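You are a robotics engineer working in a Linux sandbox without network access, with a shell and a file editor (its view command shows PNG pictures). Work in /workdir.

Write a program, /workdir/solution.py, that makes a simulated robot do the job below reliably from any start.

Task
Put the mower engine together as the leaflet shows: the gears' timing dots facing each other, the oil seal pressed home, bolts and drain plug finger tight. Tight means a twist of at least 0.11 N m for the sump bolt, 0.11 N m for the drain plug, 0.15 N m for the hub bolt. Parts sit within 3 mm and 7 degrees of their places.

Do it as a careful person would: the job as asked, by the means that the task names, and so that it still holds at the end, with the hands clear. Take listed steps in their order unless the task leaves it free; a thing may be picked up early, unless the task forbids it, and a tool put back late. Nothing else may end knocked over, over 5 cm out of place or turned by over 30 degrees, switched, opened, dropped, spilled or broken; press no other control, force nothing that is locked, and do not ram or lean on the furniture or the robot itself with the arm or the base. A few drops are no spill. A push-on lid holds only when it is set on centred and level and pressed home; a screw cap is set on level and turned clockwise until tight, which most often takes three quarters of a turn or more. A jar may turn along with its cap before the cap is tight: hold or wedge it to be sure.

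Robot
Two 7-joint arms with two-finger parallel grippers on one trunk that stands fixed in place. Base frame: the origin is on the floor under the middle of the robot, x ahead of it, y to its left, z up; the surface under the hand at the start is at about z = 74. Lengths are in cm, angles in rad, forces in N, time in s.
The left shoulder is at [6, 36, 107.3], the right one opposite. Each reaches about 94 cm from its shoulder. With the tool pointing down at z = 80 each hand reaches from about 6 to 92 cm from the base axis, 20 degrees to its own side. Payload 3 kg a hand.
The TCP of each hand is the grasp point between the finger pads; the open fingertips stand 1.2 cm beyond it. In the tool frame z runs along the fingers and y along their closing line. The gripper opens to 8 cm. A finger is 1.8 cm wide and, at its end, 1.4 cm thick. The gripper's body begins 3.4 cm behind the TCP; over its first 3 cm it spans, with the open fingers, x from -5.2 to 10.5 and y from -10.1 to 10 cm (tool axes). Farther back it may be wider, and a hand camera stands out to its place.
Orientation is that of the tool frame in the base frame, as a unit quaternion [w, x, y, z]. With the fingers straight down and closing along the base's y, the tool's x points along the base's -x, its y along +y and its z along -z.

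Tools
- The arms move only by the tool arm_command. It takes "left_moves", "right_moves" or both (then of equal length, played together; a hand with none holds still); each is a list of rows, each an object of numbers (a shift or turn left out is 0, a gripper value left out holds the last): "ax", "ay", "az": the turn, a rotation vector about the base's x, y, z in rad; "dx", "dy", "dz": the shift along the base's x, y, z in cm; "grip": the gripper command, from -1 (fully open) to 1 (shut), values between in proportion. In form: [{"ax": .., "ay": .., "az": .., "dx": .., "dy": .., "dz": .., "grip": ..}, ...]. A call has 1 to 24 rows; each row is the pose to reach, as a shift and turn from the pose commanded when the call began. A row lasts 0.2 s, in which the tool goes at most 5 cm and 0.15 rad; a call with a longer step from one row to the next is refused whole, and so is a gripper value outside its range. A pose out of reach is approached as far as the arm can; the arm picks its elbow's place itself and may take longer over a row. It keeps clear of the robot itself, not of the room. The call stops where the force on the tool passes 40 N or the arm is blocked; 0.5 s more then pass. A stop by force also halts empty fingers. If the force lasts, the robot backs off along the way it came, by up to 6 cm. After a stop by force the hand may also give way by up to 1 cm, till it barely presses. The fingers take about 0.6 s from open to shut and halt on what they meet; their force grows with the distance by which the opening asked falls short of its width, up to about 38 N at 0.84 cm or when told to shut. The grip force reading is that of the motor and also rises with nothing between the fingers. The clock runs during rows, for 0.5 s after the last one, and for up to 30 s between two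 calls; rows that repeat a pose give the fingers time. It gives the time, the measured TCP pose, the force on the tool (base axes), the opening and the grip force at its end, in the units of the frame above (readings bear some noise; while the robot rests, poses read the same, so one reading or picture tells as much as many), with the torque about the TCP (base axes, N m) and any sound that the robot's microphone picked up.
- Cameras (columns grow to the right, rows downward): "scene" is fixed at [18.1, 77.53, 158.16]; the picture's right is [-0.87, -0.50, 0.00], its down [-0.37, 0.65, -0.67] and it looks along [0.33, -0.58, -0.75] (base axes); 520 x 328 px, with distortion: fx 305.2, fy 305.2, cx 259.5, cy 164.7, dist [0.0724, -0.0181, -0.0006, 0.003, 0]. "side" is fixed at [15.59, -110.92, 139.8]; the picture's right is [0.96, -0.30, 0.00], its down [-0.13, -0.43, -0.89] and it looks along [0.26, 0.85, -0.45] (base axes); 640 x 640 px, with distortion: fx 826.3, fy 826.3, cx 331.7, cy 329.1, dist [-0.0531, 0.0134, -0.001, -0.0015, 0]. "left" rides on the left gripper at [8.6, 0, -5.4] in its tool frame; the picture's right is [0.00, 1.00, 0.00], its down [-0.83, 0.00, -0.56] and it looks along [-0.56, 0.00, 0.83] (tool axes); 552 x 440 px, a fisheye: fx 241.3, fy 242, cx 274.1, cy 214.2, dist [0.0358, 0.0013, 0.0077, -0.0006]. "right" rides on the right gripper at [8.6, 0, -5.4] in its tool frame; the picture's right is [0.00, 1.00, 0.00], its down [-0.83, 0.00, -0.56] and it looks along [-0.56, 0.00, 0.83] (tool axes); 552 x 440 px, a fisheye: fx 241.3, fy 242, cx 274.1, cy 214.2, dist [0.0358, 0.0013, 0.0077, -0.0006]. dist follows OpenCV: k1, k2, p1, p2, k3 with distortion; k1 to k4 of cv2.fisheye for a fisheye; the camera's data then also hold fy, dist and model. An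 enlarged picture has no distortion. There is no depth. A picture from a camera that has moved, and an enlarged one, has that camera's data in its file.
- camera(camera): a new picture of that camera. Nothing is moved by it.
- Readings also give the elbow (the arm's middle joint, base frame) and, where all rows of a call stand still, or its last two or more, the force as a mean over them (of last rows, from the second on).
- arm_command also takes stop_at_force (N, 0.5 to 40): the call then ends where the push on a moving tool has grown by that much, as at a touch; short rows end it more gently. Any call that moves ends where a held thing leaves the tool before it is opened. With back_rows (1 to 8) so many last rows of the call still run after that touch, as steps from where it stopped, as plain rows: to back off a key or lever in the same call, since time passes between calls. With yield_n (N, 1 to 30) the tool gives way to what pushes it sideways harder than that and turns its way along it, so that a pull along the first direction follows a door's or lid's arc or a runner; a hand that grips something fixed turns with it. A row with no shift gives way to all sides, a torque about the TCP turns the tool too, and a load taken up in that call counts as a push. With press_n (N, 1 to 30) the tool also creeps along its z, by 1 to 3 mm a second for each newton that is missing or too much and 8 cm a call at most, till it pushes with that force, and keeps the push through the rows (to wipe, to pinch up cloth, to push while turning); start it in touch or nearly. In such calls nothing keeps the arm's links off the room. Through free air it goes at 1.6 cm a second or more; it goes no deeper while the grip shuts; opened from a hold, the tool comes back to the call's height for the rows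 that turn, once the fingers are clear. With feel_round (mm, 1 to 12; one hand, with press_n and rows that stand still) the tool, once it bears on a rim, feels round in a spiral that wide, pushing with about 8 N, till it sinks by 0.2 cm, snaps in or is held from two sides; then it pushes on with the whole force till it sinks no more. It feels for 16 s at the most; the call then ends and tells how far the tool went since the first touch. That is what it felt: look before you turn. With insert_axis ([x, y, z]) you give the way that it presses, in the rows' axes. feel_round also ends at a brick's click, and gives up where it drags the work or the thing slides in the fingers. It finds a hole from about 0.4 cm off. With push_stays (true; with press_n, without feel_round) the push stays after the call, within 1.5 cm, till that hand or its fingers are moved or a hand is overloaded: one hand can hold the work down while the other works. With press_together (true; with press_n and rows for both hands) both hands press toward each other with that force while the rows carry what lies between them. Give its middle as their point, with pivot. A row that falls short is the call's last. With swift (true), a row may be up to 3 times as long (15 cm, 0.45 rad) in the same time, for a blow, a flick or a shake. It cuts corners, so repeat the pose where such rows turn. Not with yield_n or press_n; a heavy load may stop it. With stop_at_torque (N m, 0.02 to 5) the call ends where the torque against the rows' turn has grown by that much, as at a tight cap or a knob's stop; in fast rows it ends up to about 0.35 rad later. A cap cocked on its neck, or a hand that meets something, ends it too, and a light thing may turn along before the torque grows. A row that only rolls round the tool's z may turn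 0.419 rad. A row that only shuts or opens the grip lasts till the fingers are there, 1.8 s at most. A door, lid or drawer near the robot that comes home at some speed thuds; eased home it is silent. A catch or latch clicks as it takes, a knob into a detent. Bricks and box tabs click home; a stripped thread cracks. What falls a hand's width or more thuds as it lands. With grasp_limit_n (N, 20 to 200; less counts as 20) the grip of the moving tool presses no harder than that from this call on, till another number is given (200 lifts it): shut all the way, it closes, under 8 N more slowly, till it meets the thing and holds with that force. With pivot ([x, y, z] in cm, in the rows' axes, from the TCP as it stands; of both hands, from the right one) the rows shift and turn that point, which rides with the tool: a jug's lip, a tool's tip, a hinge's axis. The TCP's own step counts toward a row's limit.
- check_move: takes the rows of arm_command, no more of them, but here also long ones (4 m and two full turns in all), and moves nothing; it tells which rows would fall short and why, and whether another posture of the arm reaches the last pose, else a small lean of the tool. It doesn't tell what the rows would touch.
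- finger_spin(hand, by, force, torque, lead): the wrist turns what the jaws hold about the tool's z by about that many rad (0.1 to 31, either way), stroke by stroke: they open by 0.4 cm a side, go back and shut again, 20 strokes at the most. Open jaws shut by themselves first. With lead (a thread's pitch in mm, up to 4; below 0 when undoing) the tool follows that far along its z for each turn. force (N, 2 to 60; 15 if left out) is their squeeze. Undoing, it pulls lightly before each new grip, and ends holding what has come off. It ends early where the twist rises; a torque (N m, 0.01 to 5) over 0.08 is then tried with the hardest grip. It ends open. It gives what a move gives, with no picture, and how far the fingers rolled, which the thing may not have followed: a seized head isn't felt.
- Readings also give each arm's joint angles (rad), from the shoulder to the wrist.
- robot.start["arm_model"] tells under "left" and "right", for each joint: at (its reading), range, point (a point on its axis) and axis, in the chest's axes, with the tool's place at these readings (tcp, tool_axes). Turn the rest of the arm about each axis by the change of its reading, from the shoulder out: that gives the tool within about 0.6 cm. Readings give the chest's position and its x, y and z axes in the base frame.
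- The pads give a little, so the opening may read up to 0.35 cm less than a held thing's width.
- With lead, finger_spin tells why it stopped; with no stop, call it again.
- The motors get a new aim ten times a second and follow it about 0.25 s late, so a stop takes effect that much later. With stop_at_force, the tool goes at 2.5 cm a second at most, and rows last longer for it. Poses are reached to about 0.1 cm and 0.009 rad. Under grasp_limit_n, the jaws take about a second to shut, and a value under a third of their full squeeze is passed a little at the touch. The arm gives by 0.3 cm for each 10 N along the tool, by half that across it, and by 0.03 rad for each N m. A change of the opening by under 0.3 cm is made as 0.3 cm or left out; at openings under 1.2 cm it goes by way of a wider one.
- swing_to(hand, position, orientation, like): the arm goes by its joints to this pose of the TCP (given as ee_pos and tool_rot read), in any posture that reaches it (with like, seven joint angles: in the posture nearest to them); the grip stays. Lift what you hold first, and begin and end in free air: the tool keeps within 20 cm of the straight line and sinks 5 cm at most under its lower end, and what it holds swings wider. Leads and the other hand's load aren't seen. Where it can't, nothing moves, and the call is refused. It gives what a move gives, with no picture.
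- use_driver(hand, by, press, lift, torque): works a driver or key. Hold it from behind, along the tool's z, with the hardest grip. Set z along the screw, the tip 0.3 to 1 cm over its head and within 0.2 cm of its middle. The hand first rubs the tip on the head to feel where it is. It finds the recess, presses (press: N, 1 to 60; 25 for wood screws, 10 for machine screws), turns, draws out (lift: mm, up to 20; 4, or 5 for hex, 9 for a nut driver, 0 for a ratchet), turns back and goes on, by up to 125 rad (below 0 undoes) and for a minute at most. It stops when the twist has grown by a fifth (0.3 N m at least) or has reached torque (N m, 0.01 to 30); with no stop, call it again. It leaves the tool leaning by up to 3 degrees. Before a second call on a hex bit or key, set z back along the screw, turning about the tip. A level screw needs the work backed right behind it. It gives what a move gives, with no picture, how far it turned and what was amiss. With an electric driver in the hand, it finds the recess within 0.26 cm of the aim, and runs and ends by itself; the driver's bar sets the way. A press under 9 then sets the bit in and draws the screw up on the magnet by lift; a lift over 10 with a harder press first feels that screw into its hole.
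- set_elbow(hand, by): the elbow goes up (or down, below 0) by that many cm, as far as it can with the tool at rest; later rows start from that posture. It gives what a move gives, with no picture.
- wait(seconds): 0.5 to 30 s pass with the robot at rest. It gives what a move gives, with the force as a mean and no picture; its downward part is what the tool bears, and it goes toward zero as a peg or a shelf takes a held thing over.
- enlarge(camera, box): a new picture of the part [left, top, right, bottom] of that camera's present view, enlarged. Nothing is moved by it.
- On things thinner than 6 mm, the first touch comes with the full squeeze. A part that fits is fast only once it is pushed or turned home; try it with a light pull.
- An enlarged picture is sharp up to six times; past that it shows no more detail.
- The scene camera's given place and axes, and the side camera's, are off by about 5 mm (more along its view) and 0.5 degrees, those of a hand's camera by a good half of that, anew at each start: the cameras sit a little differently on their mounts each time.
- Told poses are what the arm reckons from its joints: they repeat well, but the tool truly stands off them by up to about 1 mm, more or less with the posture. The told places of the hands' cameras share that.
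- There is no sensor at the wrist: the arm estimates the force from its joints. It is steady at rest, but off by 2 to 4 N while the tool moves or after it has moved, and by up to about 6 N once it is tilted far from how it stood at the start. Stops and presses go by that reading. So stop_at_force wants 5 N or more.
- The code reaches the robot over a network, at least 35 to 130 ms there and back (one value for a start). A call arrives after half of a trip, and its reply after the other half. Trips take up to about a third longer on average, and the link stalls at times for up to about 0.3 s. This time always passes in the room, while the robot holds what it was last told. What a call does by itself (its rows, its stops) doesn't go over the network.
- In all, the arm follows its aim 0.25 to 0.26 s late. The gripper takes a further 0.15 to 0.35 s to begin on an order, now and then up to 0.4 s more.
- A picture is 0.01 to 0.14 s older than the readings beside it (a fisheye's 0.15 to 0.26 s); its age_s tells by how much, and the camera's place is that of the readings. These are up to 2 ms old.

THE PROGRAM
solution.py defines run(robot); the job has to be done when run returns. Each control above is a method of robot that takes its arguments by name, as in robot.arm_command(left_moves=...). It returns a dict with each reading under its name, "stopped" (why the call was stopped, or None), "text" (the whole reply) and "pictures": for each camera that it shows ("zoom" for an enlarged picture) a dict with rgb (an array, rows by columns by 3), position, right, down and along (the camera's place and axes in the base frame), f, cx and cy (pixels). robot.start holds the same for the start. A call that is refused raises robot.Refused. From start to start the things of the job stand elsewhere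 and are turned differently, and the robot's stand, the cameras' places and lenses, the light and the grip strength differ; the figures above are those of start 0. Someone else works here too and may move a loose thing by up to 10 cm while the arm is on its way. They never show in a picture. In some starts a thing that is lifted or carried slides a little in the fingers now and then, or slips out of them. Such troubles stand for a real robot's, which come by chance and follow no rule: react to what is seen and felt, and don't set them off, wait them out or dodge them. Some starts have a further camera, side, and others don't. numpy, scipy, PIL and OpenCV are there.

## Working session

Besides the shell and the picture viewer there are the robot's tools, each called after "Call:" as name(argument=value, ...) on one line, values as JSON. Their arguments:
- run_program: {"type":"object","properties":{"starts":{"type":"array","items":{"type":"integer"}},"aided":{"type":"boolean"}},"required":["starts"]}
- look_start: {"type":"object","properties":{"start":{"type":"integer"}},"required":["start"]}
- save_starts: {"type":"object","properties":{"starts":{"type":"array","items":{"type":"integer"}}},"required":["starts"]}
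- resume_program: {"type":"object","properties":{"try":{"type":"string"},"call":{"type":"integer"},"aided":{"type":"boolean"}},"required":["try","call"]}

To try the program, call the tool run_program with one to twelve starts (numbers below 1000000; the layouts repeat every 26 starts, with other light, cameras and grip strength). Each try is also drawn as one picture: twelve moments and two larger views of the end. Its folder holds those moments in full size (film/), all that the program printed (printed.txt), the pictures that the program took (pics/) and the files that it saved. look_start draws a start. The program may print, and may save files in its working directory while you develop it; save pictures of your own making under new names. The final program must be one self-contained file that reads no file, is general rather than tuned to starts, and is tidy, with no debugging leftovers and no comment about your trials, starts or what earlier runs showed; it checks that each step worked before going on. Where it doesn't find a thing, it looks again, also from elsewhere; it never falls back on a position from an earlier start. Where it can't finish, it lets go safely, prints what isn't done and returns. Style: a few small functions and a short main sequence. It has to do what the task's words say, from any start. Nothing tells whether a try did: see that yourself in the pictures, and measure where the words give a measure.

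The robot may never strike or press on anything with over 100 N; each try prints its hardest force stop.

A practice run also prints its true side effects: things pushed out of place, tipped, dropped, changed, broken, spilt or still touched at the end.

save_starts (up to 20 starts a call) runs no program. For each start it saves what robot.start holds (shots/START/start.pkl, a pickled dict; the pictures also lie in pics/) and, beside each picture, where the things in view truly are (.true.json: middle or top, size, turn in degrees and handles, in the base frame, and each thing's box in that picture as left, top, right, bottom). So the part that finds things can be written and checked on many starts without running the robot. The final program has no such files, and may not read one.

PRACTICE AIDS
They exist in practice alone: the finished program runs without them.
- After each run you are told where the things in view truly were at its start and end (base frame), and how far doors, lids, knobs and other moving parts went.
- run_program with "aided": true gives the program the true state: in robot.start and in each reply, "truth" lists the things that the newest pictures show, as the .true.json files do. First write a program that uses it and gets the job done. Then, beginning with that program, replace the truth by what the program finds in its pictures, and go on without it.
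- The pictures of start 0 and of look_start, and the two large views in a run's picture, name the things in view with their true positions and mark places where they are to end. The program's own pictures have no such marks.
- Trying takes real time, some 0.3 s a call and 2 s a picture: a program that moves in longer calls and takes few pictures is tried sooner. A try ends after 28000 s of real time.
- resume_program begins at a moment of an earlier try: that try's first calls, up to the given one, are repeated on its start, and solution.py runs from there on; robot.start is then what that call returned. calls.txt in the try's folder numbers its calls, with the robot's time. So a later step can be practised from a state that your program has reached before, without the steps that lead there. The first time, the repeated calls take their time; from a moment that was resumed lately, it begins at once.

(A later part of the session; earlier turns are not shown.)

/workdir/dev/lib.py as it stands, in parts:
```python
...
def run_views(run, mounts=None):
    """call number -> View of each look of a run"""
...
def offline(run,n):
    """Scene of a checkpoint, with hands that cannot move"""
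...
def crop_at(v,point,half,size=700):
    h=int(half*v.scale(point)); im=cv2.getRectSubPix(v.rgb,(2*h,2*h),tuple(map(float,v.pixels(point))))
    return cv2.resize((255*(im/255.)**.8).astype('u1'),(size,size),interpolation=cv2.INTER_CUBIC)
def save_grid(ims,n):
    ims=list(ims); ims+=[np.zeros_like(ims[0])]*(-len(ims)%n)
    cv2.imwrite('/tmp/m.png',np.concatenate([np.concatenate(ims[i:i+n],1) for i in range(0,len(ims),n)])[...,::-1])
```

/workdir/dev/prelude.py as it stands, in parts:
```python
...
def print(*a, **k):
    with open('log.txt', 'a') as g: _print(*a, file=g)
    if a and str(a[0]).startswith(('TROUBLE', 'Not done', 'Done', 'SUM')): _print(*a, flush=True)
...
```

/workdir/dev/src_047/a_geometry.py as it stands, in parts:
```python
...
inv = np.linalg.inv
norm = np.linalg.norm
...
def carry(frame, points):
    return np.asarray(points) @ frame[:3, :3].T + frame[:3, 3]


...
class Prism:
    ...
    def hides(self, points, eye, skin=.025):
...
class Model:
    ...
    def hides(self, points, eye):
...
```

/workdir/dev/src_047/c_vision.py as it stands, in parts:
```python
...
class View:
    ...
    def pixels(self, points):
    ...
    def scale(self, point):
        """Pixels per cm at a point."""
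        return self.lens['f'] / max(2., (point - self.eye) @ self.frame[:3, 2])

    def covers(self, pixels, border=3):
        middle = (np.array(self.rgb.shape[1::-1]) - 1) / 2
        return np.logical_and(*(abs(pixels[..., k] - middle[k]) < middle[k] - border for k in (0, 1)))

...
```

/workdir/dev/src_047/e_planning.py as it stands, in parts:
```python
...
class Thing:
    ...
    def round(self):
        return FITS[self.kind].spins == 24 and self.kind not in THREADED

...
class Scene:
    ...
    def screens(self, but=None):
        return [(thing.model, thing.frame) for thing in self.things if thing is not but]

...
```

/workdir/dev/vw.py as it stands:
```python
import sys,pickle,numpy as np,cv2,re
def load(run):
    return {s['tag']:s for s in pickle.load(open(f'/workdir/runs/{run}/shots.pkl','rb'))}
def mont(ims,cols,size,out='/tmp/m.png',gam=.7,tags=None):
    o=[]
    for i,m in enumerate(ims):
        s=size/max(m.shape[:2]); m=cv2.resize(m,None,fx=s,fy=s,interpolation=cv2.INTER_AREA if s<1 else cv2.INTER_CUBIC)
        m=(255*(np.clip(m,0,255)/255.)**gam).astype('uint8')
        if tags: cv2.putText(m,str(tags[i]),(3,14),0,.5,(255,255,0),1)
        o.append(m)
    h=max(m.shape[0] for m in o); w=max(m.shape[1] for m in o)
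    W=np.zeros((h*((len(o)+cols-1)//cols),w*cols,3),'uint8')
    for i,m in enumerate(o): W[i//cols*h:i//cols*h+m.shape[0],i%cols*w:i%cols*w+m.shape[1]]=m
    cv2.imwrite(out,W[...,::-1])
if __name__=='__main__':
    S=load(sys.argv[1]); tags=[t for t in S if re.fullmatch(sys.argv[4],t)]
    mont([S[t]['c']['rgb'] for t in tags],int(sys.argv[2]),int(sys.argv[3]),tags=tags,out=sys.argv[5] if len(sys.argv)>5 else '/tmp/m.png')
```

```bash
cd /workdir; cat dev/lib.py; cat dev/r; cat dev/fits.py
```

```text
"""dev: load all src modules into one namespace + drawing helpers"""
import sys,glob,pickle,re,time
sys.path.insert(0,'/workdir/dev')
for f in sorted(glob.glob('/workdir/src/[a-y]_*.py')):
    exec(compile(open(f).read(),f,'exec'),globals())
from vw import load,mont
np.set_printoptions(precision=3,suppress=True,linewidth=170)
def qpose(s): q=s['q']; return pose(s['p'],Rotation.from_quat([q[1],q[2],q[3],q[0]]).as_matrix())
def overlay(view,items,screens=(),crop=None,size=None):
    im=view.rgb.copy()
    allp=[]
    k=1 if crop is None else 2
    im=cv2.resize(im,None,fx=k,fy=k,interpolation=cv2.INTER_CUBIC)
    for model,T in items:
        P,n=view.model_edges(model,T,screens)
        if not len(P): continue
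        px=view.pixels(P); off,ok=view.match(px,n,max(2,.05*view.scale(T[:3,3]))); allp.append(px)
        for u,o,f in zip(px,off,ok):
            u=(u+.5)*k-.5
            cv2.circle(im,(int(u[0]*16),int(u[1]*16)),12,(0,255,0) if f and abs(o)<max(1,.025*view.scale(T[:3,3])) else (255,0,255),-1,cv2.LINE_AA,4)
    if crop is not None and allp:
        p=np.concatenate(allp)*k; c=(p.min(0)+p.max(0))/2; h=(p.max(0)-p.min(0)).max()/2*crop+10
        im=cv2.getRectSubPix(im,(int(2*h),int(2*h)),tuple(map(float,c)))
    return im
def show(T): return f'{T[:3,3]} yaw {np.degrees(heading(T[:3,0])):.2f} axis {T[:3,2]}'
import json
def truths(n):
    T={}
    for f in glob.glob(f'/workdir/shots/{n}/pics/*.true.json'):
        d=json.load(open(f))
        for t in (d if isinstance(d,list) else d['things']): T[(t['name'],tuple(t['centre']))]=t
    return list(T.values())
def true_bench(n):
    g=[t for t in truths(n) if 'gasket' in t['name']][0]['centre']; return flat(g[0]-8.1,g[1]+26.6,74)
def start(n): return pickle.load(open(f'/workdir/shots/{n}/start.pkl','rb'))
import os
def run_views(run, mounts=None):
    """call number -> View of each look of a run"""
    d=rundir(run); logs=[]
    with open(d+'/views.pkl','rb') as f:
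        while True:
            try: logs.append(pickle.load(f))
            except EOFError: break
    pics=[(p,json.load(open(p[:-4]+'.json'))) for p in sorted(glob.glob(d+'/pics/*.png'),key=lambda p:int(p.split('/')[-1].split('_')[0])) if re.search('zoom|left|right',p.split('/')[-1])]
    out={}
    for l in logs[::-1]:
        while pics:
            p,j=pics.pop()
            if np.allclose(j['position'],l['lens']['position'],atol=.02) and abs(j['f']-l['lens']['f'])<.5: break
        else: raise KeyError(l['call'])
        v=View({**l['lens'],'rgb':np.ascontiguousarray(cv2.imread(p)[...,::-1])},l['mount'],[(Model(HAND_BODY+fingers(l['opening'])),l['tool'])])
        v.tool,v.hand,v.call=l['tool'],l['hand'],l['call']; out[l['call']]=v
    return dict(sorted(out.items()))
def state(run,n): return pickle.load(open(rundir(run)+f'/state_{n:04d}.pkl','rb'))
def survey_run(n): return sorted(glob.glob(f'/workdir/runs/03[4-9]_start{n}'))[-1].split('/')[-1]
def rundir(run): return sorted(glob.glob(f'/workdir/runs/{run}*'),key=len)[0]
class _FakeRobot:
    Refused=RuntimeError
    def __init__(s,start): s.start=start
def offline(run,n):
    """Scene of a checkpoint, with hands that cannot move"""
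    st=state(run,n); start=pickle.load(open(rundir(run)+'/start.pkl','rb')); r=_FakeRobot(start); readings=dict(start)
    hands=[Hand(r,k,readings) for k in ('left','right')]
    for h,m in zip(hands,st['mounts']): h.mount=m
    scene=Scene(hands); scene.place_engine(st['bench']); scene.bare=st.get('bare')
    for kind,frame,seated,prisms in st['things'][2:]:
        t=Thing(kind,frame,LEAFLET if kind=='leaflet' else prisms and Model([Prism(*p,seen='') for p in prisms])); t.seated=seated; scene.things.append(t)
    return scene
def rel(scene,T): return inv(scene.bench)@T
def plan_map(scene,centre=(0,0),half=45,size=700,mark=None):
    """top view of the blocks in the bench frame, x up, y left"""
    im=np.full((size,size,3),40,'u1'); k=size/2/half; B=inv(scene.bench)
    px=lambda P:np.c_[size/2-(P[:,1]-centre[1])*k,size/2-(P[:,0]-centre[0])*k].round().astype('i4')
    bl=sorted(((b,t) for t in scene.things for b in t.blocks()),key=lambda p:p[0].high)
    for b,t in bl:
        P=hull(b.circles,24); P=carry(B,np.c_[P,np.zeros(len(P))]); h=b.high-scene.level
        c=(255,80,80) if t is mark else (200,0,200) if t.kind=='obstacle' else tuple([int(min(255,90+h*9))]*3)
        (cv2.polylines(im,[px(P)],True,c,2) if b.wall else cv2.fillPoly(im,[px(P)],c))
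    for t in scene.things:
        if not t.seated and t.kind not in('case','racks'):
            cv2.putText(im,t.kind if t.kind!='obstacle' else f'{t.model.height:.1f}',tuple(map(int,px(carry(B,[carry(t.frame,(*t.model.prisms[0].middle,0))]))[0])),0,.4,(255,255,0),1)
    return im
def best_view(V,point,upto=999):
    vs=[v for c,v in V.items() if c<=upto and v.covers(v.pixels(point),20)]
    return max(vs,key=lambda v:v.scale(point)*(.3+unit(v.eye-point)[2]))
def crop_at(v,point,half,size=700):
    h=int(half*v.scale(point)); im=cv2.getRectSubPix(v.rgb,(2*h,2*h),tuple(map(float,v.pixels(point))))
    return cv2.resize((255*(im/255.)**.8).astype('u1'),(size,size),interpolation=cv2.INTER_CUBIC)
def save_grid(ims,n):
    ims=list(ims); ims+=[np.zeros_like(ims[0])]*(-len(ims)%n)
    cv2.imwrite('/tmp/m.png',np.concatenate([np.concatenate(ims[i:i+n],1) for i in range(0,len(ims),n)])[...,::-1])
#!/bin/sh
PYTHONPATH=$PYTHONPATH:/workdir/dev exec python3 "$@"
import sys,glob,re,cv2
sys.path.insert(0,'/workdir/dev')
from vw import mont
d=sorted(glob.glob(f'/workdir/runs/{sys.argv[1]}*'),key=len)[0]
fs=[f for f in sorted(glob.glob(d+'/*.jpg')) if re.search(sys.argv[4],f.split('/')[-1])]
print(len(fs))
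mont([cv2.imread(f)[...,::-1] for f in fs[:24]],int(sys.argv[2]),int(sys.argv[3]),gam=1,tags=[f.split('/')[-1][4:-4] for f in fs])
```

```bash
cd /workdir; ls runs/047_start17/state_* | tr '\n' ' '; cat > /tmp/a.py <<'E'
from dry import *
run='047_start17'
V=run_views(run); scene=offline(run,584)
p=np.array([65.8,-13.9,75.3])
ims=[]
for c,v in V.items():
    if (c<110 or 525<c<585) and v.covers(v.pixels(p),20):
        hid=np.any([m.hides(carry(inv(f),p[None]+.3*Z),carry(inv(f),v.eye)) for m,f in scene.screens()[:2]])
        print(c,hid,round(float(v.scale(p)),1),(v.eye-p).round())
        if not hid:
            im=crop_at(v,p,7,330); cv2.putText(im,str(c),(5,20),0,.7,(255,255,0),2); ims.append(im)
save_grid(ims[:16],4)
E
dev/r /tmp/a.py
```

```text
runs/047_start17/state_0108.pkl runs/047_start17/state_0143.pkl runs/047_start17/state_0172.pkl runs/047_start17/state_0197.pkl runs/047_start17/state_0228.pkl runs/047_start17/state_0256.pkl runs/047_start17/state_0287.pkl runs/047_start17/state_0320.pkl runs/047_start17/state_0351.pkl runs/047_start17/state_0379.pkl runs/047_start17/state_0409.pkl runs/047_start17/state_0439.pkl runs/047_start17/state_0469.pkl runs/047_start17/state_0525.pkl runs/047_start17/state_0584.pkl runs/047_start17/state_0611.pkl runs/047_start17/state_0686.pkl runs/047_start17/state_0758.pkl runs/047_start17/state_0841.pkl runs/047_start17/state_1016.pkl runs/047_start17/state_1112.pkl runs/047_start17/state_1206.pkl runs/047_start17/state_1306.pkl runs/047_start17/state_1400.pkl runs/047_start17/state_1512.pkl 1 True 5.5 [-16.  26.  42.]
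2 False 5.2 [-28. -14.  36.]
7 True 17.7 [-21.   9.  30.]
11 True 13.5 [-4. 22. 31.]
15 True 19.2 [-6.  9. 35.]
19 False 18.6 [-4. -4. 31.]
20 False 9.7 [-4. -4. 31.]
25 True 17.9 [-21.   9.  30.]
29 True 13.5 [-4. 22. 31.]
33 True 19.0 [-6.  9. 35.]
37 False 22.2 [-4. -4. 31.]
38 False 8.5 [-4. -4. 31.]
45 False 11.1 [13. -3. 40.]
47 False 11.3 [-17.  -3.  40.]
96 False 43.9 [ -1. -10.  31.]
533 False 10.6 [13. -3. 40.]
535 False 11.6 [-15.  -4.  40.]
538 True 20.3 [ 5. 14. 33.]
542 True 17.0 [-9. 17. 33.]
546 False 19.0 [-13.   4.  33.]
550 False 22.2 [ 1.  0. 31.]
```

View /tmp/m.png

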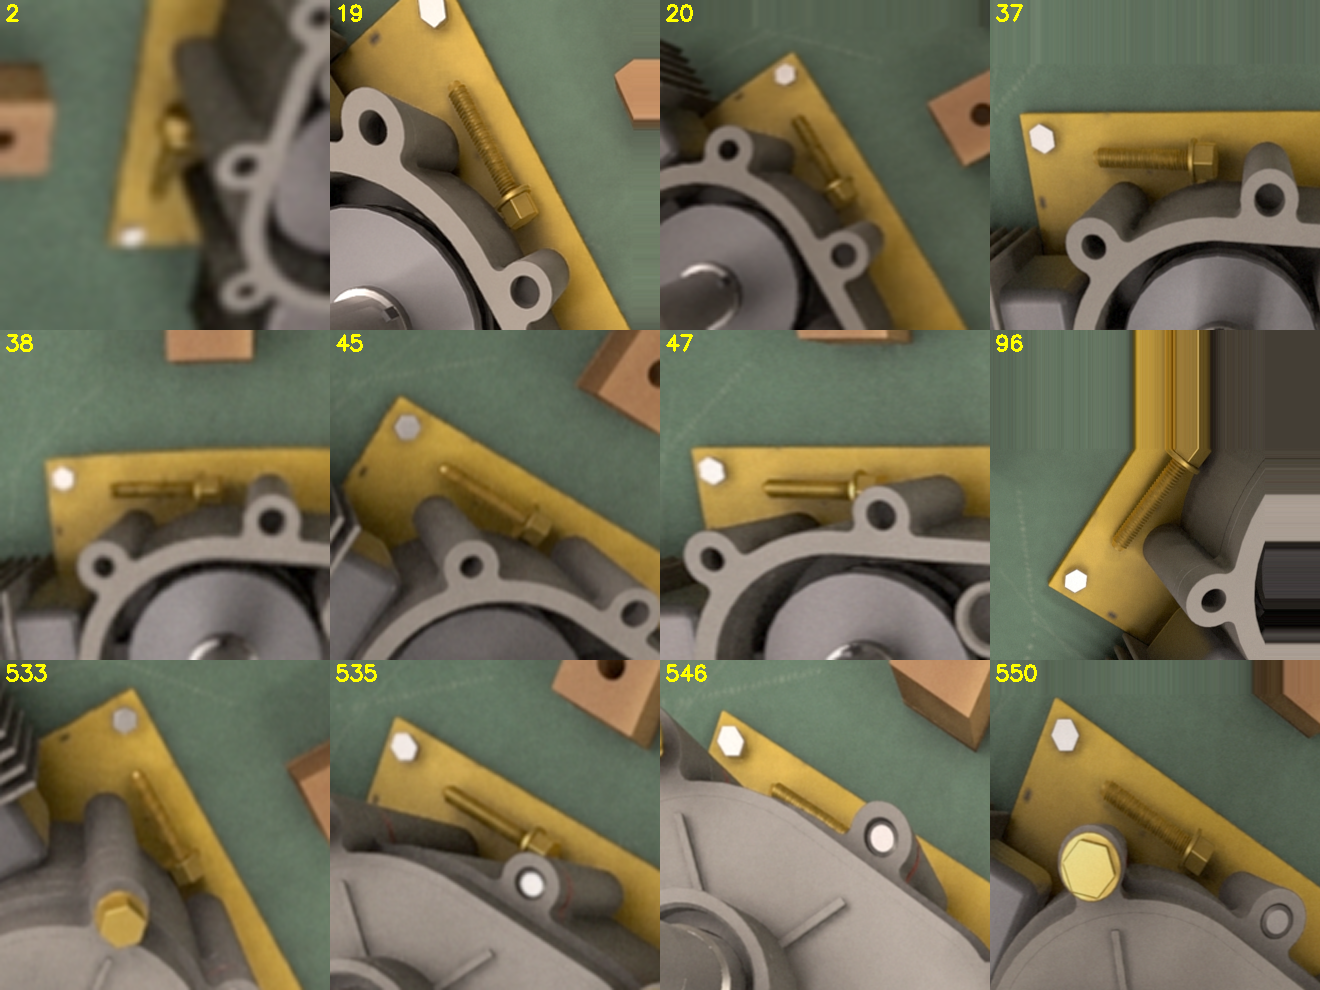

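```bash
cd /workdir; dev/lg 047_start13 368 470 '' 175 | grep -vE 'fit_.*case' | head -100
```

```text
 368 t836 arm_c l 10x[0.0,0.0,5.0] -> [-1.0,11.21,15.43] side 90 tilt 0.2 F[0.2,0.4,0.3] o0.0 g26.7 w2
 369 t838 arm_c l 2x[0.0,0.0,0.0] g6.0 -> [-1.0,11.21,15.42] side 90 tilt 0.2 F[0.1,0.4,0.3] o5.98 g0.0 w1
>> gauge 369 t838 dowel@[-0.9,11.1,8.1] 1.50
 fit_0371_100_dowel share 0.83 at [-0.981 11.102 6.76 ] yaw -0.1 moved [-0.005 0.02 0.027]
GAUGE dowel -0.07 z 6.80 share 0.83
CHECKPOINT 371 {'after': ['dowel']}
>> install 371 t838 gasket
>> approach 371 t838 gasket@[9.7,-29.0,1.2] right cost 5.7 w0.87 o1.77 to [0.0,0.0,8.8]/0
 372 t853 arm_c l 9x[0.0,0.0,18.68] -> [-1.06,11.21,34.13] side 90 tilt 0.2 F[1.5,0.1,1.2] o5.98 g0.0 w7
 373 t856 swing l -> [-12.9,59.12,38.12] side 180 tilt 0.3 F[-0.2,0.5,1.6] o5.98 g0.1 dq 0.04 w2
 374 t859 swing r -> [14.87,-26.3,33.93] side -82 tilt 30.1 F[-1.3,-1.0,1.5] o2.11 g0.0 dq 0.14 w2
 375 t861 arm_c r 2x[0.0,0.0,0.0] g8.0 -> [14.87,-26.33,33.9] side -82 tilt 30.2 F[-1.4,-0.2,1.0] o7.99 g0.0 w1
 377 t863 arm_c r 8x[-0.01,0.0,-21.05] -> [14.87,-26.36,12.89] side -82 tilt 30.2 F[-1.4,-1.9,0.4] o7.99 g0.0 w1
 fit_0378_101_gasket share 0.80 at [ 9.696 -29.001 1.166] yaw -0.1 moved [-0.004 -0.033 0.003] turned [0. 0. 0.252]
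 379 t865 arm_c r 3x[0.01,-0.05,-1.95] -> [14.82,-26.42,10.92] side -82 tilt 30.2 F[-1.2,-0.5,0.1] o7.99 g0.2 w1
 380 t868 arm_c r 8x[0.0,0.0,-5.54] {'saf': 10.0} -> [14.79,-26.41,5.47] side -82 tilt 30.2 F[-1.3,-0.9,0.9] o7.99 g0.1 w2
 fit_0381_102_gasket share 0.75 at [ 9.693 -28.989 1.157] yaw -0.1 moved [-0.003 0.012 -0.009] turned [0. 0. 0.242]
>> pick 381 t868 gasket@[9.7,-29.0,1.2] right cost 5.7 w0.87 o1.77 to [0.0,0.0,8.8]/0
 382 t870 arm_c r 2x[0.0,0.0,0.0] g1.8 -> [14.79,-26.42,5.47] side -82 tilt 30.2 F[-1.4,-1.0,1.0] o1.73 g0.1 w1
 383 t872 arm_c r 9x[-0.0,-0.01,-3.49] {'saf': 10.0} -> [14.85,-26.41,1.96] side -82 tilt 30.2 F[-2.5,-0.5,1.0] o1.73 g0.0 w1
 384 t874 arm_c r 2x[0.0,0.0,0.0] g0.0 {'grasp_limit_n': 20} -> [14.85,-26.41,1.96] side -82 tilt 30.2 F[-2.6,-0.3,1.2] o0.72 g25.9 w2
>> insert 384 t874 right cost 5.7 w0.87 o1.77 to [0.0,0.0,8.8]/0
 385 t878 arm_c r 9x[0.0,0.0,6.05] {'saf': 30} -> [14.84,-26.45,7.98] side -82 tilt 30.2 F[-1.6,-1.2,0.6] o0.72 g25.1 w5
 fit_0386_103_gasket share 0.29 at [ 9.762 -28.902 7.153] yaw -0.0 axis [ 0. -0. 1.] moved [ 0.005 0.117 -0.024] turned [0. 0. 0.121]
 fit_0386_104_gasket share 0.38 at [ 9.894 -29.336 7.131] yaw 3.5 axis [ 0.023 -0.049 0.999] moved [ 0.137 -0.317 -0.046] turned [2.868 1.236 3.605]
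 fit_0386_105_gasket share 0.93 at [ 9.816 -29.763 7.157] yaw 7.7 axis [ 0.006 -0.001 1. ] moved [-0.263 -0.068 -0.02 ] turned [0.034 0.331 0.058]
 387 t885 arm_c r 6x[-0.02,7.18,6.15,-0.01,-0.02,-0.05] {'saf': 16} -> [14.77,-19.22,14.12] side -86 tilt 30.7 F[-1.4,-1.8,0.9] o0.72 g25.4 w9
 388 t891 arm_c r 6x[-1.6,7.28,8.93,-0.0,-0.01,-0.04] {'saf': 16} -> [13.2,-11.97,23.1] side -88 tilt 30.8 F[-1.4,-1.5,1.4] o0.72 g25.5 w8
 389 t895 arm_c r 5x[-3.07,7.28,0.37,0.0,0.0,-0.03] {'saf': 16} -> [10.15,-4.7,23.42] side -90 tilt 30.5 F[-1.6,-1.2,0.7] o0.72 g25.6 w5
 390 t899 arm_c r 5x[-4.7,7.28,0.0,0.01,0.01,-0.02] {'saf': 16} -> [5.42,2.6,23.44] side -90 tilt 30.1 F[-1.7,-0.1,0.4] o0.72 g25.3 w6
 391 t906 arm_c r 15x[0.0,0.0,-12.6] {'saf': 10.0} -> [5.5,2.61,10.84] side -90 tilt 30.1 F[-2.8,-1.0,0.2] o0.72 g25.3 w8
 fit_0392_106_gasket share 0.81 at [ 0.025 -0.019 9.968] yaw -0.1 axis [-0.006 -0.003 1. ] moved [-0.067 -0.001 0.019] turned [ 0.001 0.001 -0.187]
 fit_0392_107_gasket share 0.82 at [ 0.024 -0.023 9.956] yaw -0.1 axis [-0.005 -0.003 1. ] moved [-0.068 -0.005 0.008] turned [-0.009 0.059 -0.212]
 395 t908 arm_c r 3x[0.01,-0.02,-0.45] {'saf': 16} -> [5.43,2.55,10.35] side -90 tilt 30.5 F[-1.8,-0.3,1.5] o0.72 g25.7 w2
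 396 t910 arm_c r 6x[0.0,0.0,-0.77] {'saf': 10} -> [5.42,2.58,9.65] side -90 tilt 30.6 F[-1.1,-0.5,1.4] o0.72 g26.2 w3
 397 t911 arm_c r 2x[0.0,0.0,0.0] g1.7 -> [5.4,2.6,9.55] side -90 tilt 30.3 F[-2.0,-1.7,1.3] o1.63 g0.1 w2
 398 t913 arm_c r 7x[-0.05,-0.0,2.43] -> [5.45,2.56,12.05] side -90 tilt 30.2 F[-1.7,-1.3,-0.2] o1.63 g0.1 w1
>> gauge 398 t913 gasket@[0.0,0.0,8.1] 2.33
 fit_0400_110_gasket share 0.71 at [-0.125 0.053 8.066] yaw 1.0 moved [-0.04 -0.022 0.108] turned [0. 0. 1.058]
GAUGE gasket 0.11 z 8.11 share 0.71
CHECKPOINT 400 {'after': ['gasket']}
>> install 400 t913 cover
>> approach 400 t913 cover@[-9.3,21.3,2.7] left cost 3.8 w4.36 o5.260000000000001 to [0.0,0.0,8.1]/0
 401 t920 arm_c r 10x[0.0,0.0,21.92] -> [5.38,2.55,33.99] side -90 tilt 30.2 F[-1.3,-1.7,0.7] o1.63 g0.0 w3
 402 t924 swing r -> [-12.94,-64.89,37.95] side -180 tilt 0.2 F[-1.1,-1.5,0.9] o1.63 g0.2 dq 0.03 w2
 403 t926 swing l -> [-8.8,21.56,34.06] side -142 tilt 57.8 F[0.1,-0.4,0.8] o5.98 g0.1 dq 0.00 w1
 404 t927 arm_c l 2x[0.0,0.0,0.0] g8.0 -> [-8.8,21.58,34.07] side -142 tilt 57.8 F[0.1,-0.3,0.8] o7.97 g0.0 w1
 406 t930 arm_c l 7x[-0.02,0.02,-18.06] -> [-8.8,21.63,16.02] side -142 tilt 57.8 F[-0.1,0.7,2.1] o7.97 g0.1 w1
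 fit_0407_111_cover share 0.83 at [-9.298 21.368 0.014] yaw 23.2 moved [ 0.012 0.04 -0.056] turned [ 0. 0. -0.44]
 408 t931 arm_c l 4x[0.03,0.03,-4.95] -> [-8.83,21.67,11.1] side -142 tilt 57.8 F[1.1,-0.5,1.2] o7.97 g0.0 w1
 409 t933 arm_c l 5x[0.0,0.0,-2.59] {'saf': 10.0} -> [-8.79,21.65,8.48] side -142 tilt 57.8 F[-0.4,0.0,1.7] o7.97 g0.0 w1
 fit_0410_112_cover share 0.80 at [-9.298 21.375 -0.009] yaw 23.2 moved [-0.001 0.006 -0.023] turned [0. 0. 0.251]
>> pick 410 t933 cover@[-9.3,21.4,2.6] left cost 3.8 w4.36 o5.260000000000001 to [0.0,0.0,8.1]/0
 411 t935 arm_c l 2x[0.0,0.0,0.0] g5.3 -> [-8.79,21.66,8.48] side -142 tilt 57.8 F[-0.3,0.0,1.5] o5.28 g0.0 w1
 412 t938 arm_c l 10x[-0.02,-0.0,-3.51] {'saf': 10.0} -> [-8.77,21.68,5.01] side -142 tilt 57.8 F[0.2,0.0,1.8] o5.28 g0.1 w1
 413 t939 arm_c l 2x[0.0,0.0,0.0] g0.0 {'grasp_limit_n': 200} -> [-8.77,21.69,5.01] side -142 tilt 57.8 F[0.3,0.0,1.7] o4.3 g33.8 w3
>> insert 413 t939 left cost 3.8 w4.36 o5.260000000000001 to [0.0,0.0,8.1]/0
 414 t947 arm_c l 17x[0.0,0.0,14.2] {'saf': 30} -> [-8.78,21.62,19.21] side -142 tilt 58.1 F[-1.7,0.8,-4.9] o4.3 g33.8 w10
 fit_0415_113_cover share 0.79 at [-9.315 21.286 14.226] yaw 23.3 axis [0.004 0.004 1. ] moved [0.013 0.003 0.031] turned [-0.001 -0.001 -0.122]
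 fit_0415_114_cover share 0.79 at [-9.32 21.284 14.22 ] yaw 23.3 axis [0.006 0.005 1. ] moved [0.009 0.002 0.025] turned [-0.041 0.08 -0.117]
 416 t953 arm_c l 7x[5.82,-7.17,7.8,0.0,-0.0,-0.16] {'saf': 16} -> [-2.98,14.48,27.02] side -151 tilt 57.8 F[-1.3,-0.5,-3.6] o4.3 g34.2 w8
 417 t958 arm_c l 5x[2.77,-7.19,0.0,0.0,-0.0,-0.13] {'saf': 16} -> [-0.2,7.31,26.95] side -158 tilt 57.7 F[-0.3,0.4,-4.2] o4.3 g33.5 w5
 418 t961 arm_c l 5x[0.83,-7.19,0.0,-0.0,-0.0,-0.12] {'saf': 16} -> [0.64,0.1,26.96] side -165 tilt 57.7 F[-0.6,-0.4,-4.7] o4.3 g33.7 w5
 419 t964 arm_c l 7x[0.0,-0.0,-4.57] {'saf': 10.0} -> [0.65,0.16,22.41] side -165 tilt 57.6 F[-0.8,-0.9,-3.9] o4.3 g33.9 w3
 fit_0420_115_cover share 0.77 at [ 0.039 0.033 17.372] yaw 0.1 axis [-0.003 0.001 1. ] moved [-0.008 -0.012 -0.048] turned [-0. 0. 0.147]
 fit_0420_116_cover share 0.78 at [ 0.028 0.032 17.356] yaw 0.1 axis [-0. -0.001 1. ] moved [-0.019 -0.013 -0.065] turned [0.11 0.155 0.119]
 423 t966 arm_c l 3x[0.02,-0.0,-0.38] {'saf': 16} -> [0.63,0.16,22.06] side -165 tilt 57.6 F[-0.4,0.1,-4.1] o4.3 g34.0 w2
 424 t972 arm_c l 24x[0.0,0.0,-5.43] {'saf': 10} -> [0.63,0.07,16.67] side -165 tilt 57.6 F[-0.5,-1.0,-3.8] o4.3 g34.1 w6
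 425 t975 arm_c l 16x[0.0,0.0,-3.45] {'saf': 10} -> [0.65,0.12,14.25] side -165 tilt 57.9 F[0.6,-0.9,-3.1] o4.3 g33.9 w8 stopped in row 12 (left hand): TOUCH
 426 t976 arm_c l 7x[-0.02,-0.0,-1.1] {'saf': 10} -> [0.68,0.04,14.05] side -164 tilt 58.2 F[0.3,-1.0,-4.2] o4.3 g34.3 w10 stopped in row 4 (left hand): TOUCH
 427 t977 arm_c l 6x[-0.05,0.08,-0.9,-0.01,-0.01,0.0] {'saf': 10} -> [0.68,0.05,14.05] side -165 tilt 57.8 F[-0.4,-2.3,-3.4] o4.3 g34.1 w11 stopped in row 3 (left hand): TOUCH
 428 t982 arm_c l 11x[-0.05,0.07,8.38,-0.01,-0.0,0.0] {'saf': 10.0} -> [0.58,0.18,22.41] side -166 tilt 57.5 F[-0.3,-0.2,-4.5] o4.3 g33.9 w11
 fit_0429_118_cover share 0.63 at [ 0.007 0.065 17.315] yaw 1.2 axis [-0.009 0.01 1. ] moved [ 0.01 0.053 -0.065] turned [-0.009 0.01 1.066]
 fit_0429_119_cover share 0.78 at [ 0.062 0.074 17.406] yaw 1.0 axis [-0.026 -0.007 1. ] moved [0.065 0.062 0.026] turned [ 0.95 -0.996 0.832]
 432 t984 arm_c l 3x[0.01,0.01,-0.42,-0.02,0.02,-0.01] {'saf': 16} -> [0.59,0.17,22.01] side -168 tilt 58.7 F[-1.2,-1.0,-3.8] o4.3 g33.7 w2
 433 t989 arm_c l 24x[0.0,0.0,-5.43] {'saf': 10} -> [0.66,0.18,16.59] side -168 tilt 58.6 F[-0.8,-1.9,-4.8] o4.3 g34.2 w8
 434 t992 arm_c l 16x[0.0,0.0,-3.45] {'saf': 10} -> [0.65,0.14,14.28] side -167 tilt 58.6 F[-0.4,-1.7,-1.3] o4.3 g34.0 w11 stopped in row 12 (left hand): TOUCH
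 435 t993 arm_c l 7x[-0.0,-0.01,-1.17,-0.0,0.01,-0.01] {'saf': 10} -> [0.67,0.13,14.26] side -167 tilt 58.8 F[0.6,-0.8,-3.0] o4.3 g33.8 w11 stopped in row 3 (left hand): TOUCH
 436 t998 arm_c l 11x[-0.02,0.0,8.13,-0.0,0.0,-0.01] {'saf': 10.0} -> [0.58,0.2,22.37] side -169 tilt 59.1 F[0.6,-0.7,-4.1] o4.27 g33.4 w30
 fit_0437_121_cover share 0.64 at [-0.029 -0.004 17.172] yaw 0.6 axis [-0.003 0.017 1. ] moved [ 0.024 0.015 -0.11 ] turned [-0.002 0.012 0.682]
 fit_0437_122_cover share 0.80 at [ 0.045 -0.011 17.337] yaw 0.5 axis [-0.032 0.015 0.999] moved [0.098 0.008 0.055] turned [ 0.138 -1.637 0.531]
 440 t1000 arm_c l 3x[0.14,0.0,-0.37,-0.0,0.03,-0.01] {'saf': 16} -> [0.72,0.22,22.0] side -169 tilt 60.6 F[-0.6,-0.5,-4.0] o4.27 g34.0 w9
 441 t1005 arm_c l 24x[0.0,0.0,-5.43] {'saf': 10} -> [0.69,0.21,16.61] side -169 tilt 60.6 F[-1.2,-1.3,-3.1] o4.27 g33.1 w35
 442 t1008 arm_c l 16x[0.0,0.0,-3.45] {'saf': 10} -> [0.75,0.11,14.31] side -167 tilt 60.7 F[-1.8,-3.8,-1.9] o4.27 g34.4 w25 stopped in row 12 (left hand): TOUCH
 443 t1009 arm_c l 7x[0.06,0.02,-1.16] {'saf': 10} -> [0.74,0.12,14.34] side -167 tilt 60.7 F[-2.6,-3.5,-2.0] o4.27 g34.5 w14 stopped in row 3 (left hand): TOUCH
 444 t1014 arm_c l 11x[0.07,0.01,8.09] {'saf': 10.0} -> [0.78,0.2,22.39] side -169 tilt 60.6 F[-0.7,-1.0,-4.6] o4.27 g34.1 w33
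 fit_0445_124_cover share 0.79 at [ 0.156 0.032 17.359] yaw -0.2 axis [-0.004 0.016 1. ] moved [ 0.052 0.039 -0.002] turned [-0.001 0.004 0.257]
 fit_0445_125_cover share 0.80 at [ 0.166 0.03 17.369] yaw -0.2 axis [-0.007 0.014 1. ] moved [0.061 0.037 0.009] turned [ 0.112 -0.183 0.208]
 448 t1016 arm_c l 3x[-0.25,-0.03,-0.39] {'saf': 16} -> [0.58,0.19,21.95] side -169 tilt 60.6 F[0.4,-2.0,-3.7] o4.27 g33.1 w9
 449 t1021 arm_c l 24x[0.0,0.0,-5.43] {'saf': 10} -> [0.56,0.19,16.54] side -169 tilt 60.6 F[-1.4,0.7,-2.8] o4.27 g33.7 w37
 450 t1024 arm_c l 16x[0.0,0.0,-3.45] {'saf': 10} -> [0.71,0.14,14.4] side -168 tilt 60.5 F[2.0,-4.0,-1.7] o4.27 g33.5 w26 stopped in row 12 (left hand): TOUCH
 451 t1025 arm_c l 8x[-0.19,-0.05,-1.24,0.01,0.0,0.0] {'saf': 10} -> [0.67,0.15,14.34] side -168 tilt 60.4 F[1.2,-3.1,-2.1] o4.27 g33.6 w13 stopped in row 4 (left hand): TOUCH
 452 t1029 arm_c l 11x[-0.15,-0.06,8.1,0.0,0.01,0.0] {'saf': 10.0} -> [0.4,0.15,22.42] side -168 tilt 60.8 F[0.1,-0.9,-4.6] o4.27 g33.7 w35
 fit_0453_127_cover share 0.72 at [-0.222 0.026 17.295] yaw 0.1 axis [0.002 0.007 1. ] moved [ 0.029 0.002 -0.085] turned [0.001 0.002 0.322]
 fit_0453_128_cover share 0.80 at [-0.192 0.022 17.377] yaw -0.1 axis [-0.015 0.005 1. ] moved [ 0.059 -0.002 -0.004] turned [ 0.118 -0.977 0.155]
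 456 t1031 arm_c l 3x[0.13,0.14,-0.41,-0.0,0.02,-0.0] {'saf': 16} -> [0.54,0.32,22.05] side -168 tilt 62.0 F[-1.1,-0.4,-3.5] o4.27 g33.7 w9
 457 t1037 arm_c l 24x[0.0,0.0,-5.43] {'saf': 10} -> [0.57,0.22,16.59] side -169 tilt 61.8 F[-0.1,-2.4,-4.2] o4.27 g33.9 w39
 458 t1040 arm_c l 16x[0.0,0.0,-3.45] {'saf': 10} -> [0.7,0.13,14.36] side -168 tilt 61.8 F[3.0,-3.6,-3.0] o4.27 g34.0 w28 stopped in row 13 (left hand): TOUCH
 459 t1041 arm_c l 7x[-0.03,0.09,-1.19,0.01,-0.0,-0.0] {'saf': 10} -> [0.7,0.12,14.32] side -168 tilt 61.7 F[1.8,-4.6,-2.8] o4.27 g34.0 w11 stopped in row 3 (left hand): TOUCH
 460 t1045 arm_c l 11x[-0.03,0.1,8.13] {'saf': 10.0} -> [0.58,0.45,22.46] side -168 tilt 61.8 F[-1.1,-0.7,-4.1] o4.27 g33.6 w35
```

```bash
cd /workdir; python3 dev/fits.py 047_start13 4 330 'fit_0(38[5-9]|39[0-9]|4[1-2][0-9]|46[0-9]|47[0-9])_.*(gasket|cover|case)'
```

```text
21
```

View /tmp/m.png

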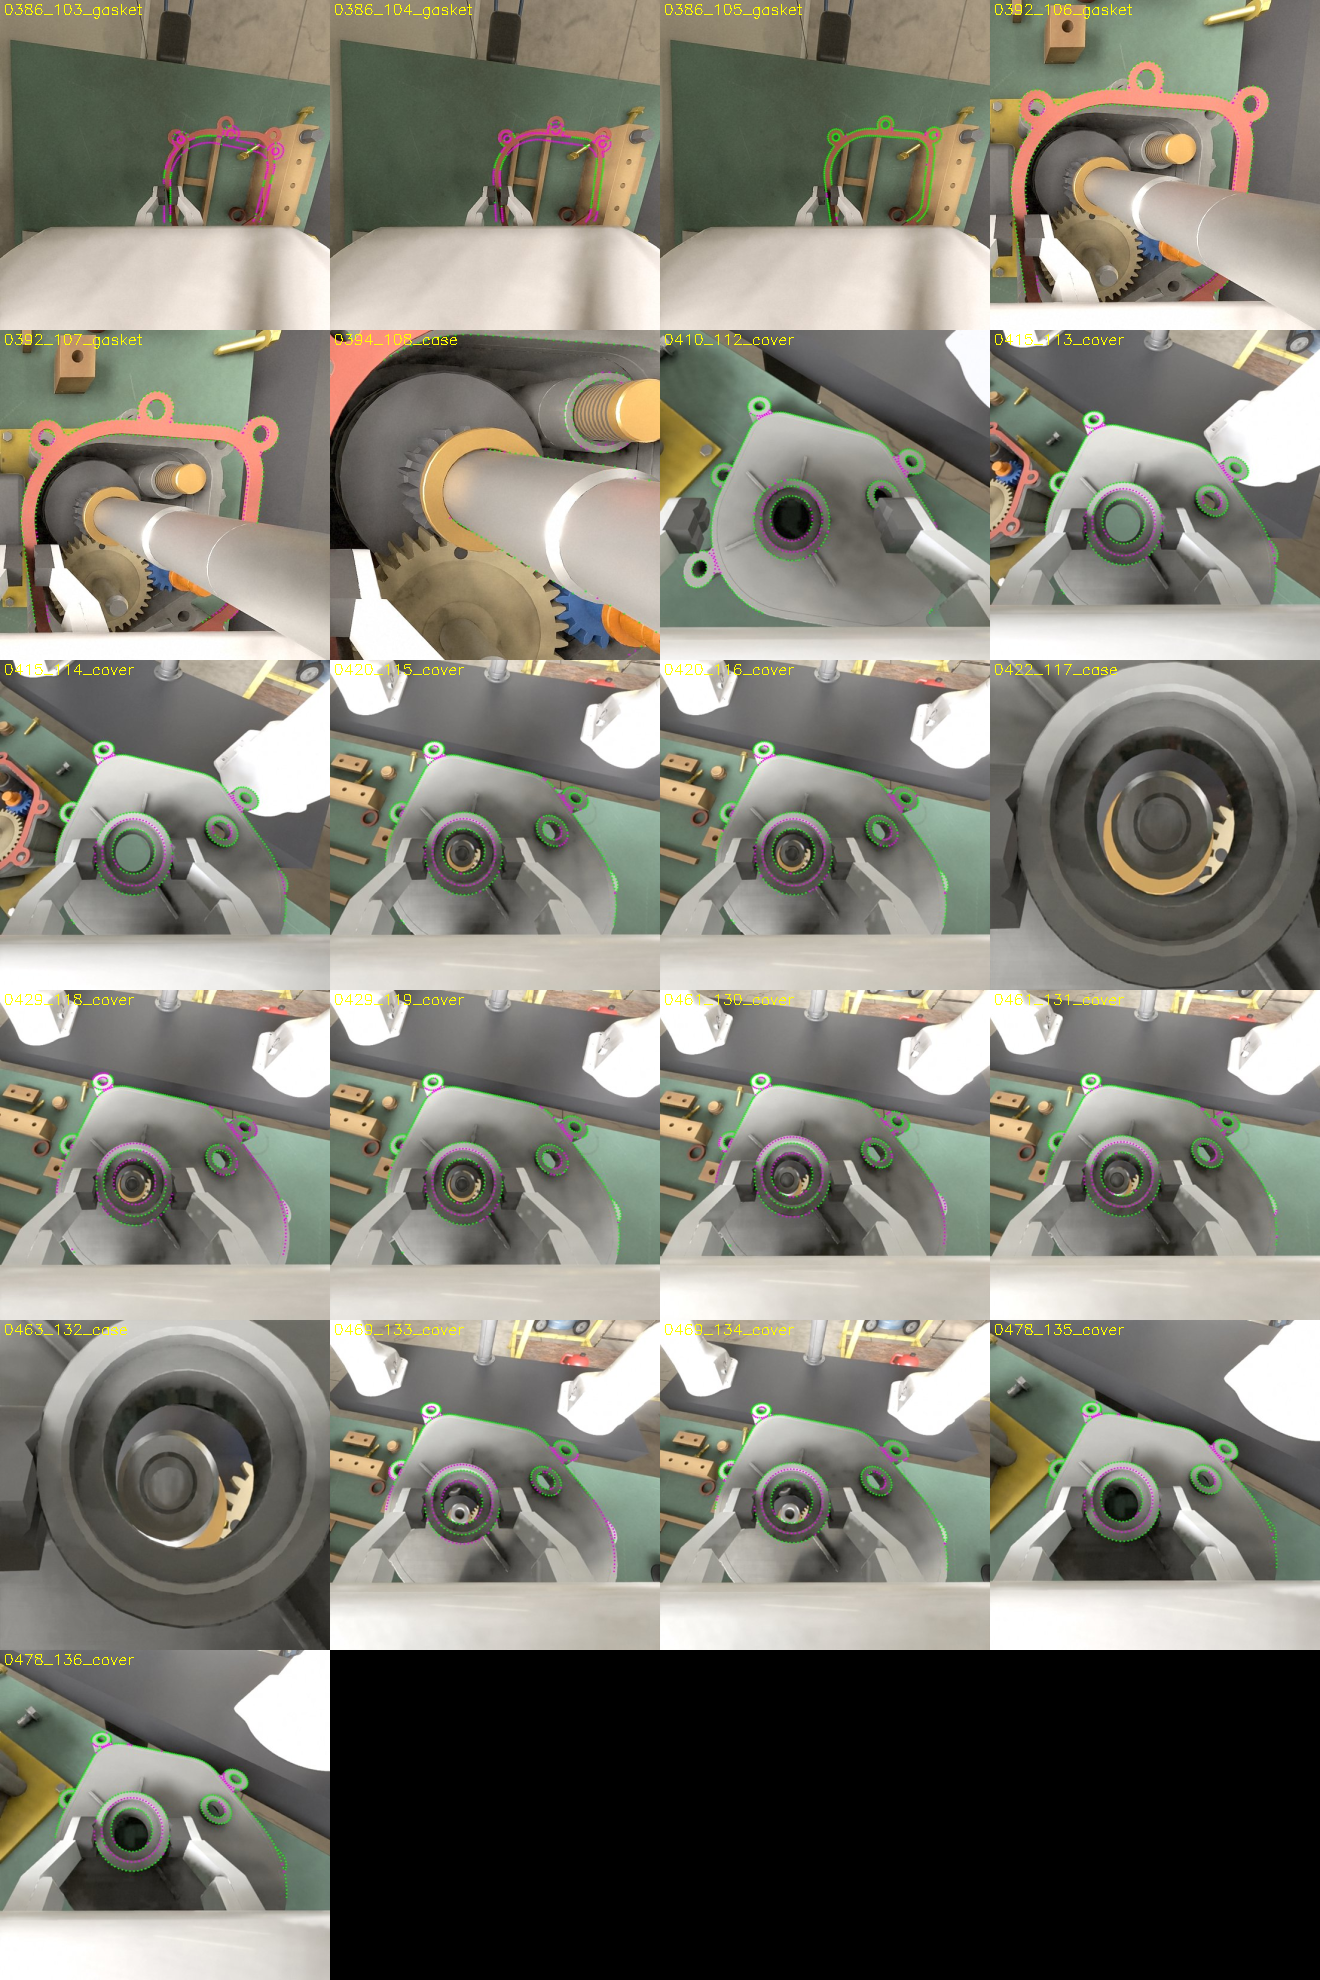

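```bash
cd /workdir; cat > /tmp/a.py <<'E'
from dry import *
run='047_start13'
V=run_views(run); scene=offline(run,400)
p=carry(scene.bench,(0,4,8))
ims=[];last=-99
for c,v in V.items():
    if c>395 and c<1030 and v.covers(v.pixels(p),120) and v.scale(p)<30 and norm(v.eye-p)>22 and c-last>14:
        im=crop_at(v,p,16,330); cv2.putText(im,str(c),(5,20),0,.7,(255,255,0),2); ims.append(im); last=c
print(len(ims))
save_grid(ims[:16],4)
E
dev/r /tmp/a.py
```

```text
19
```

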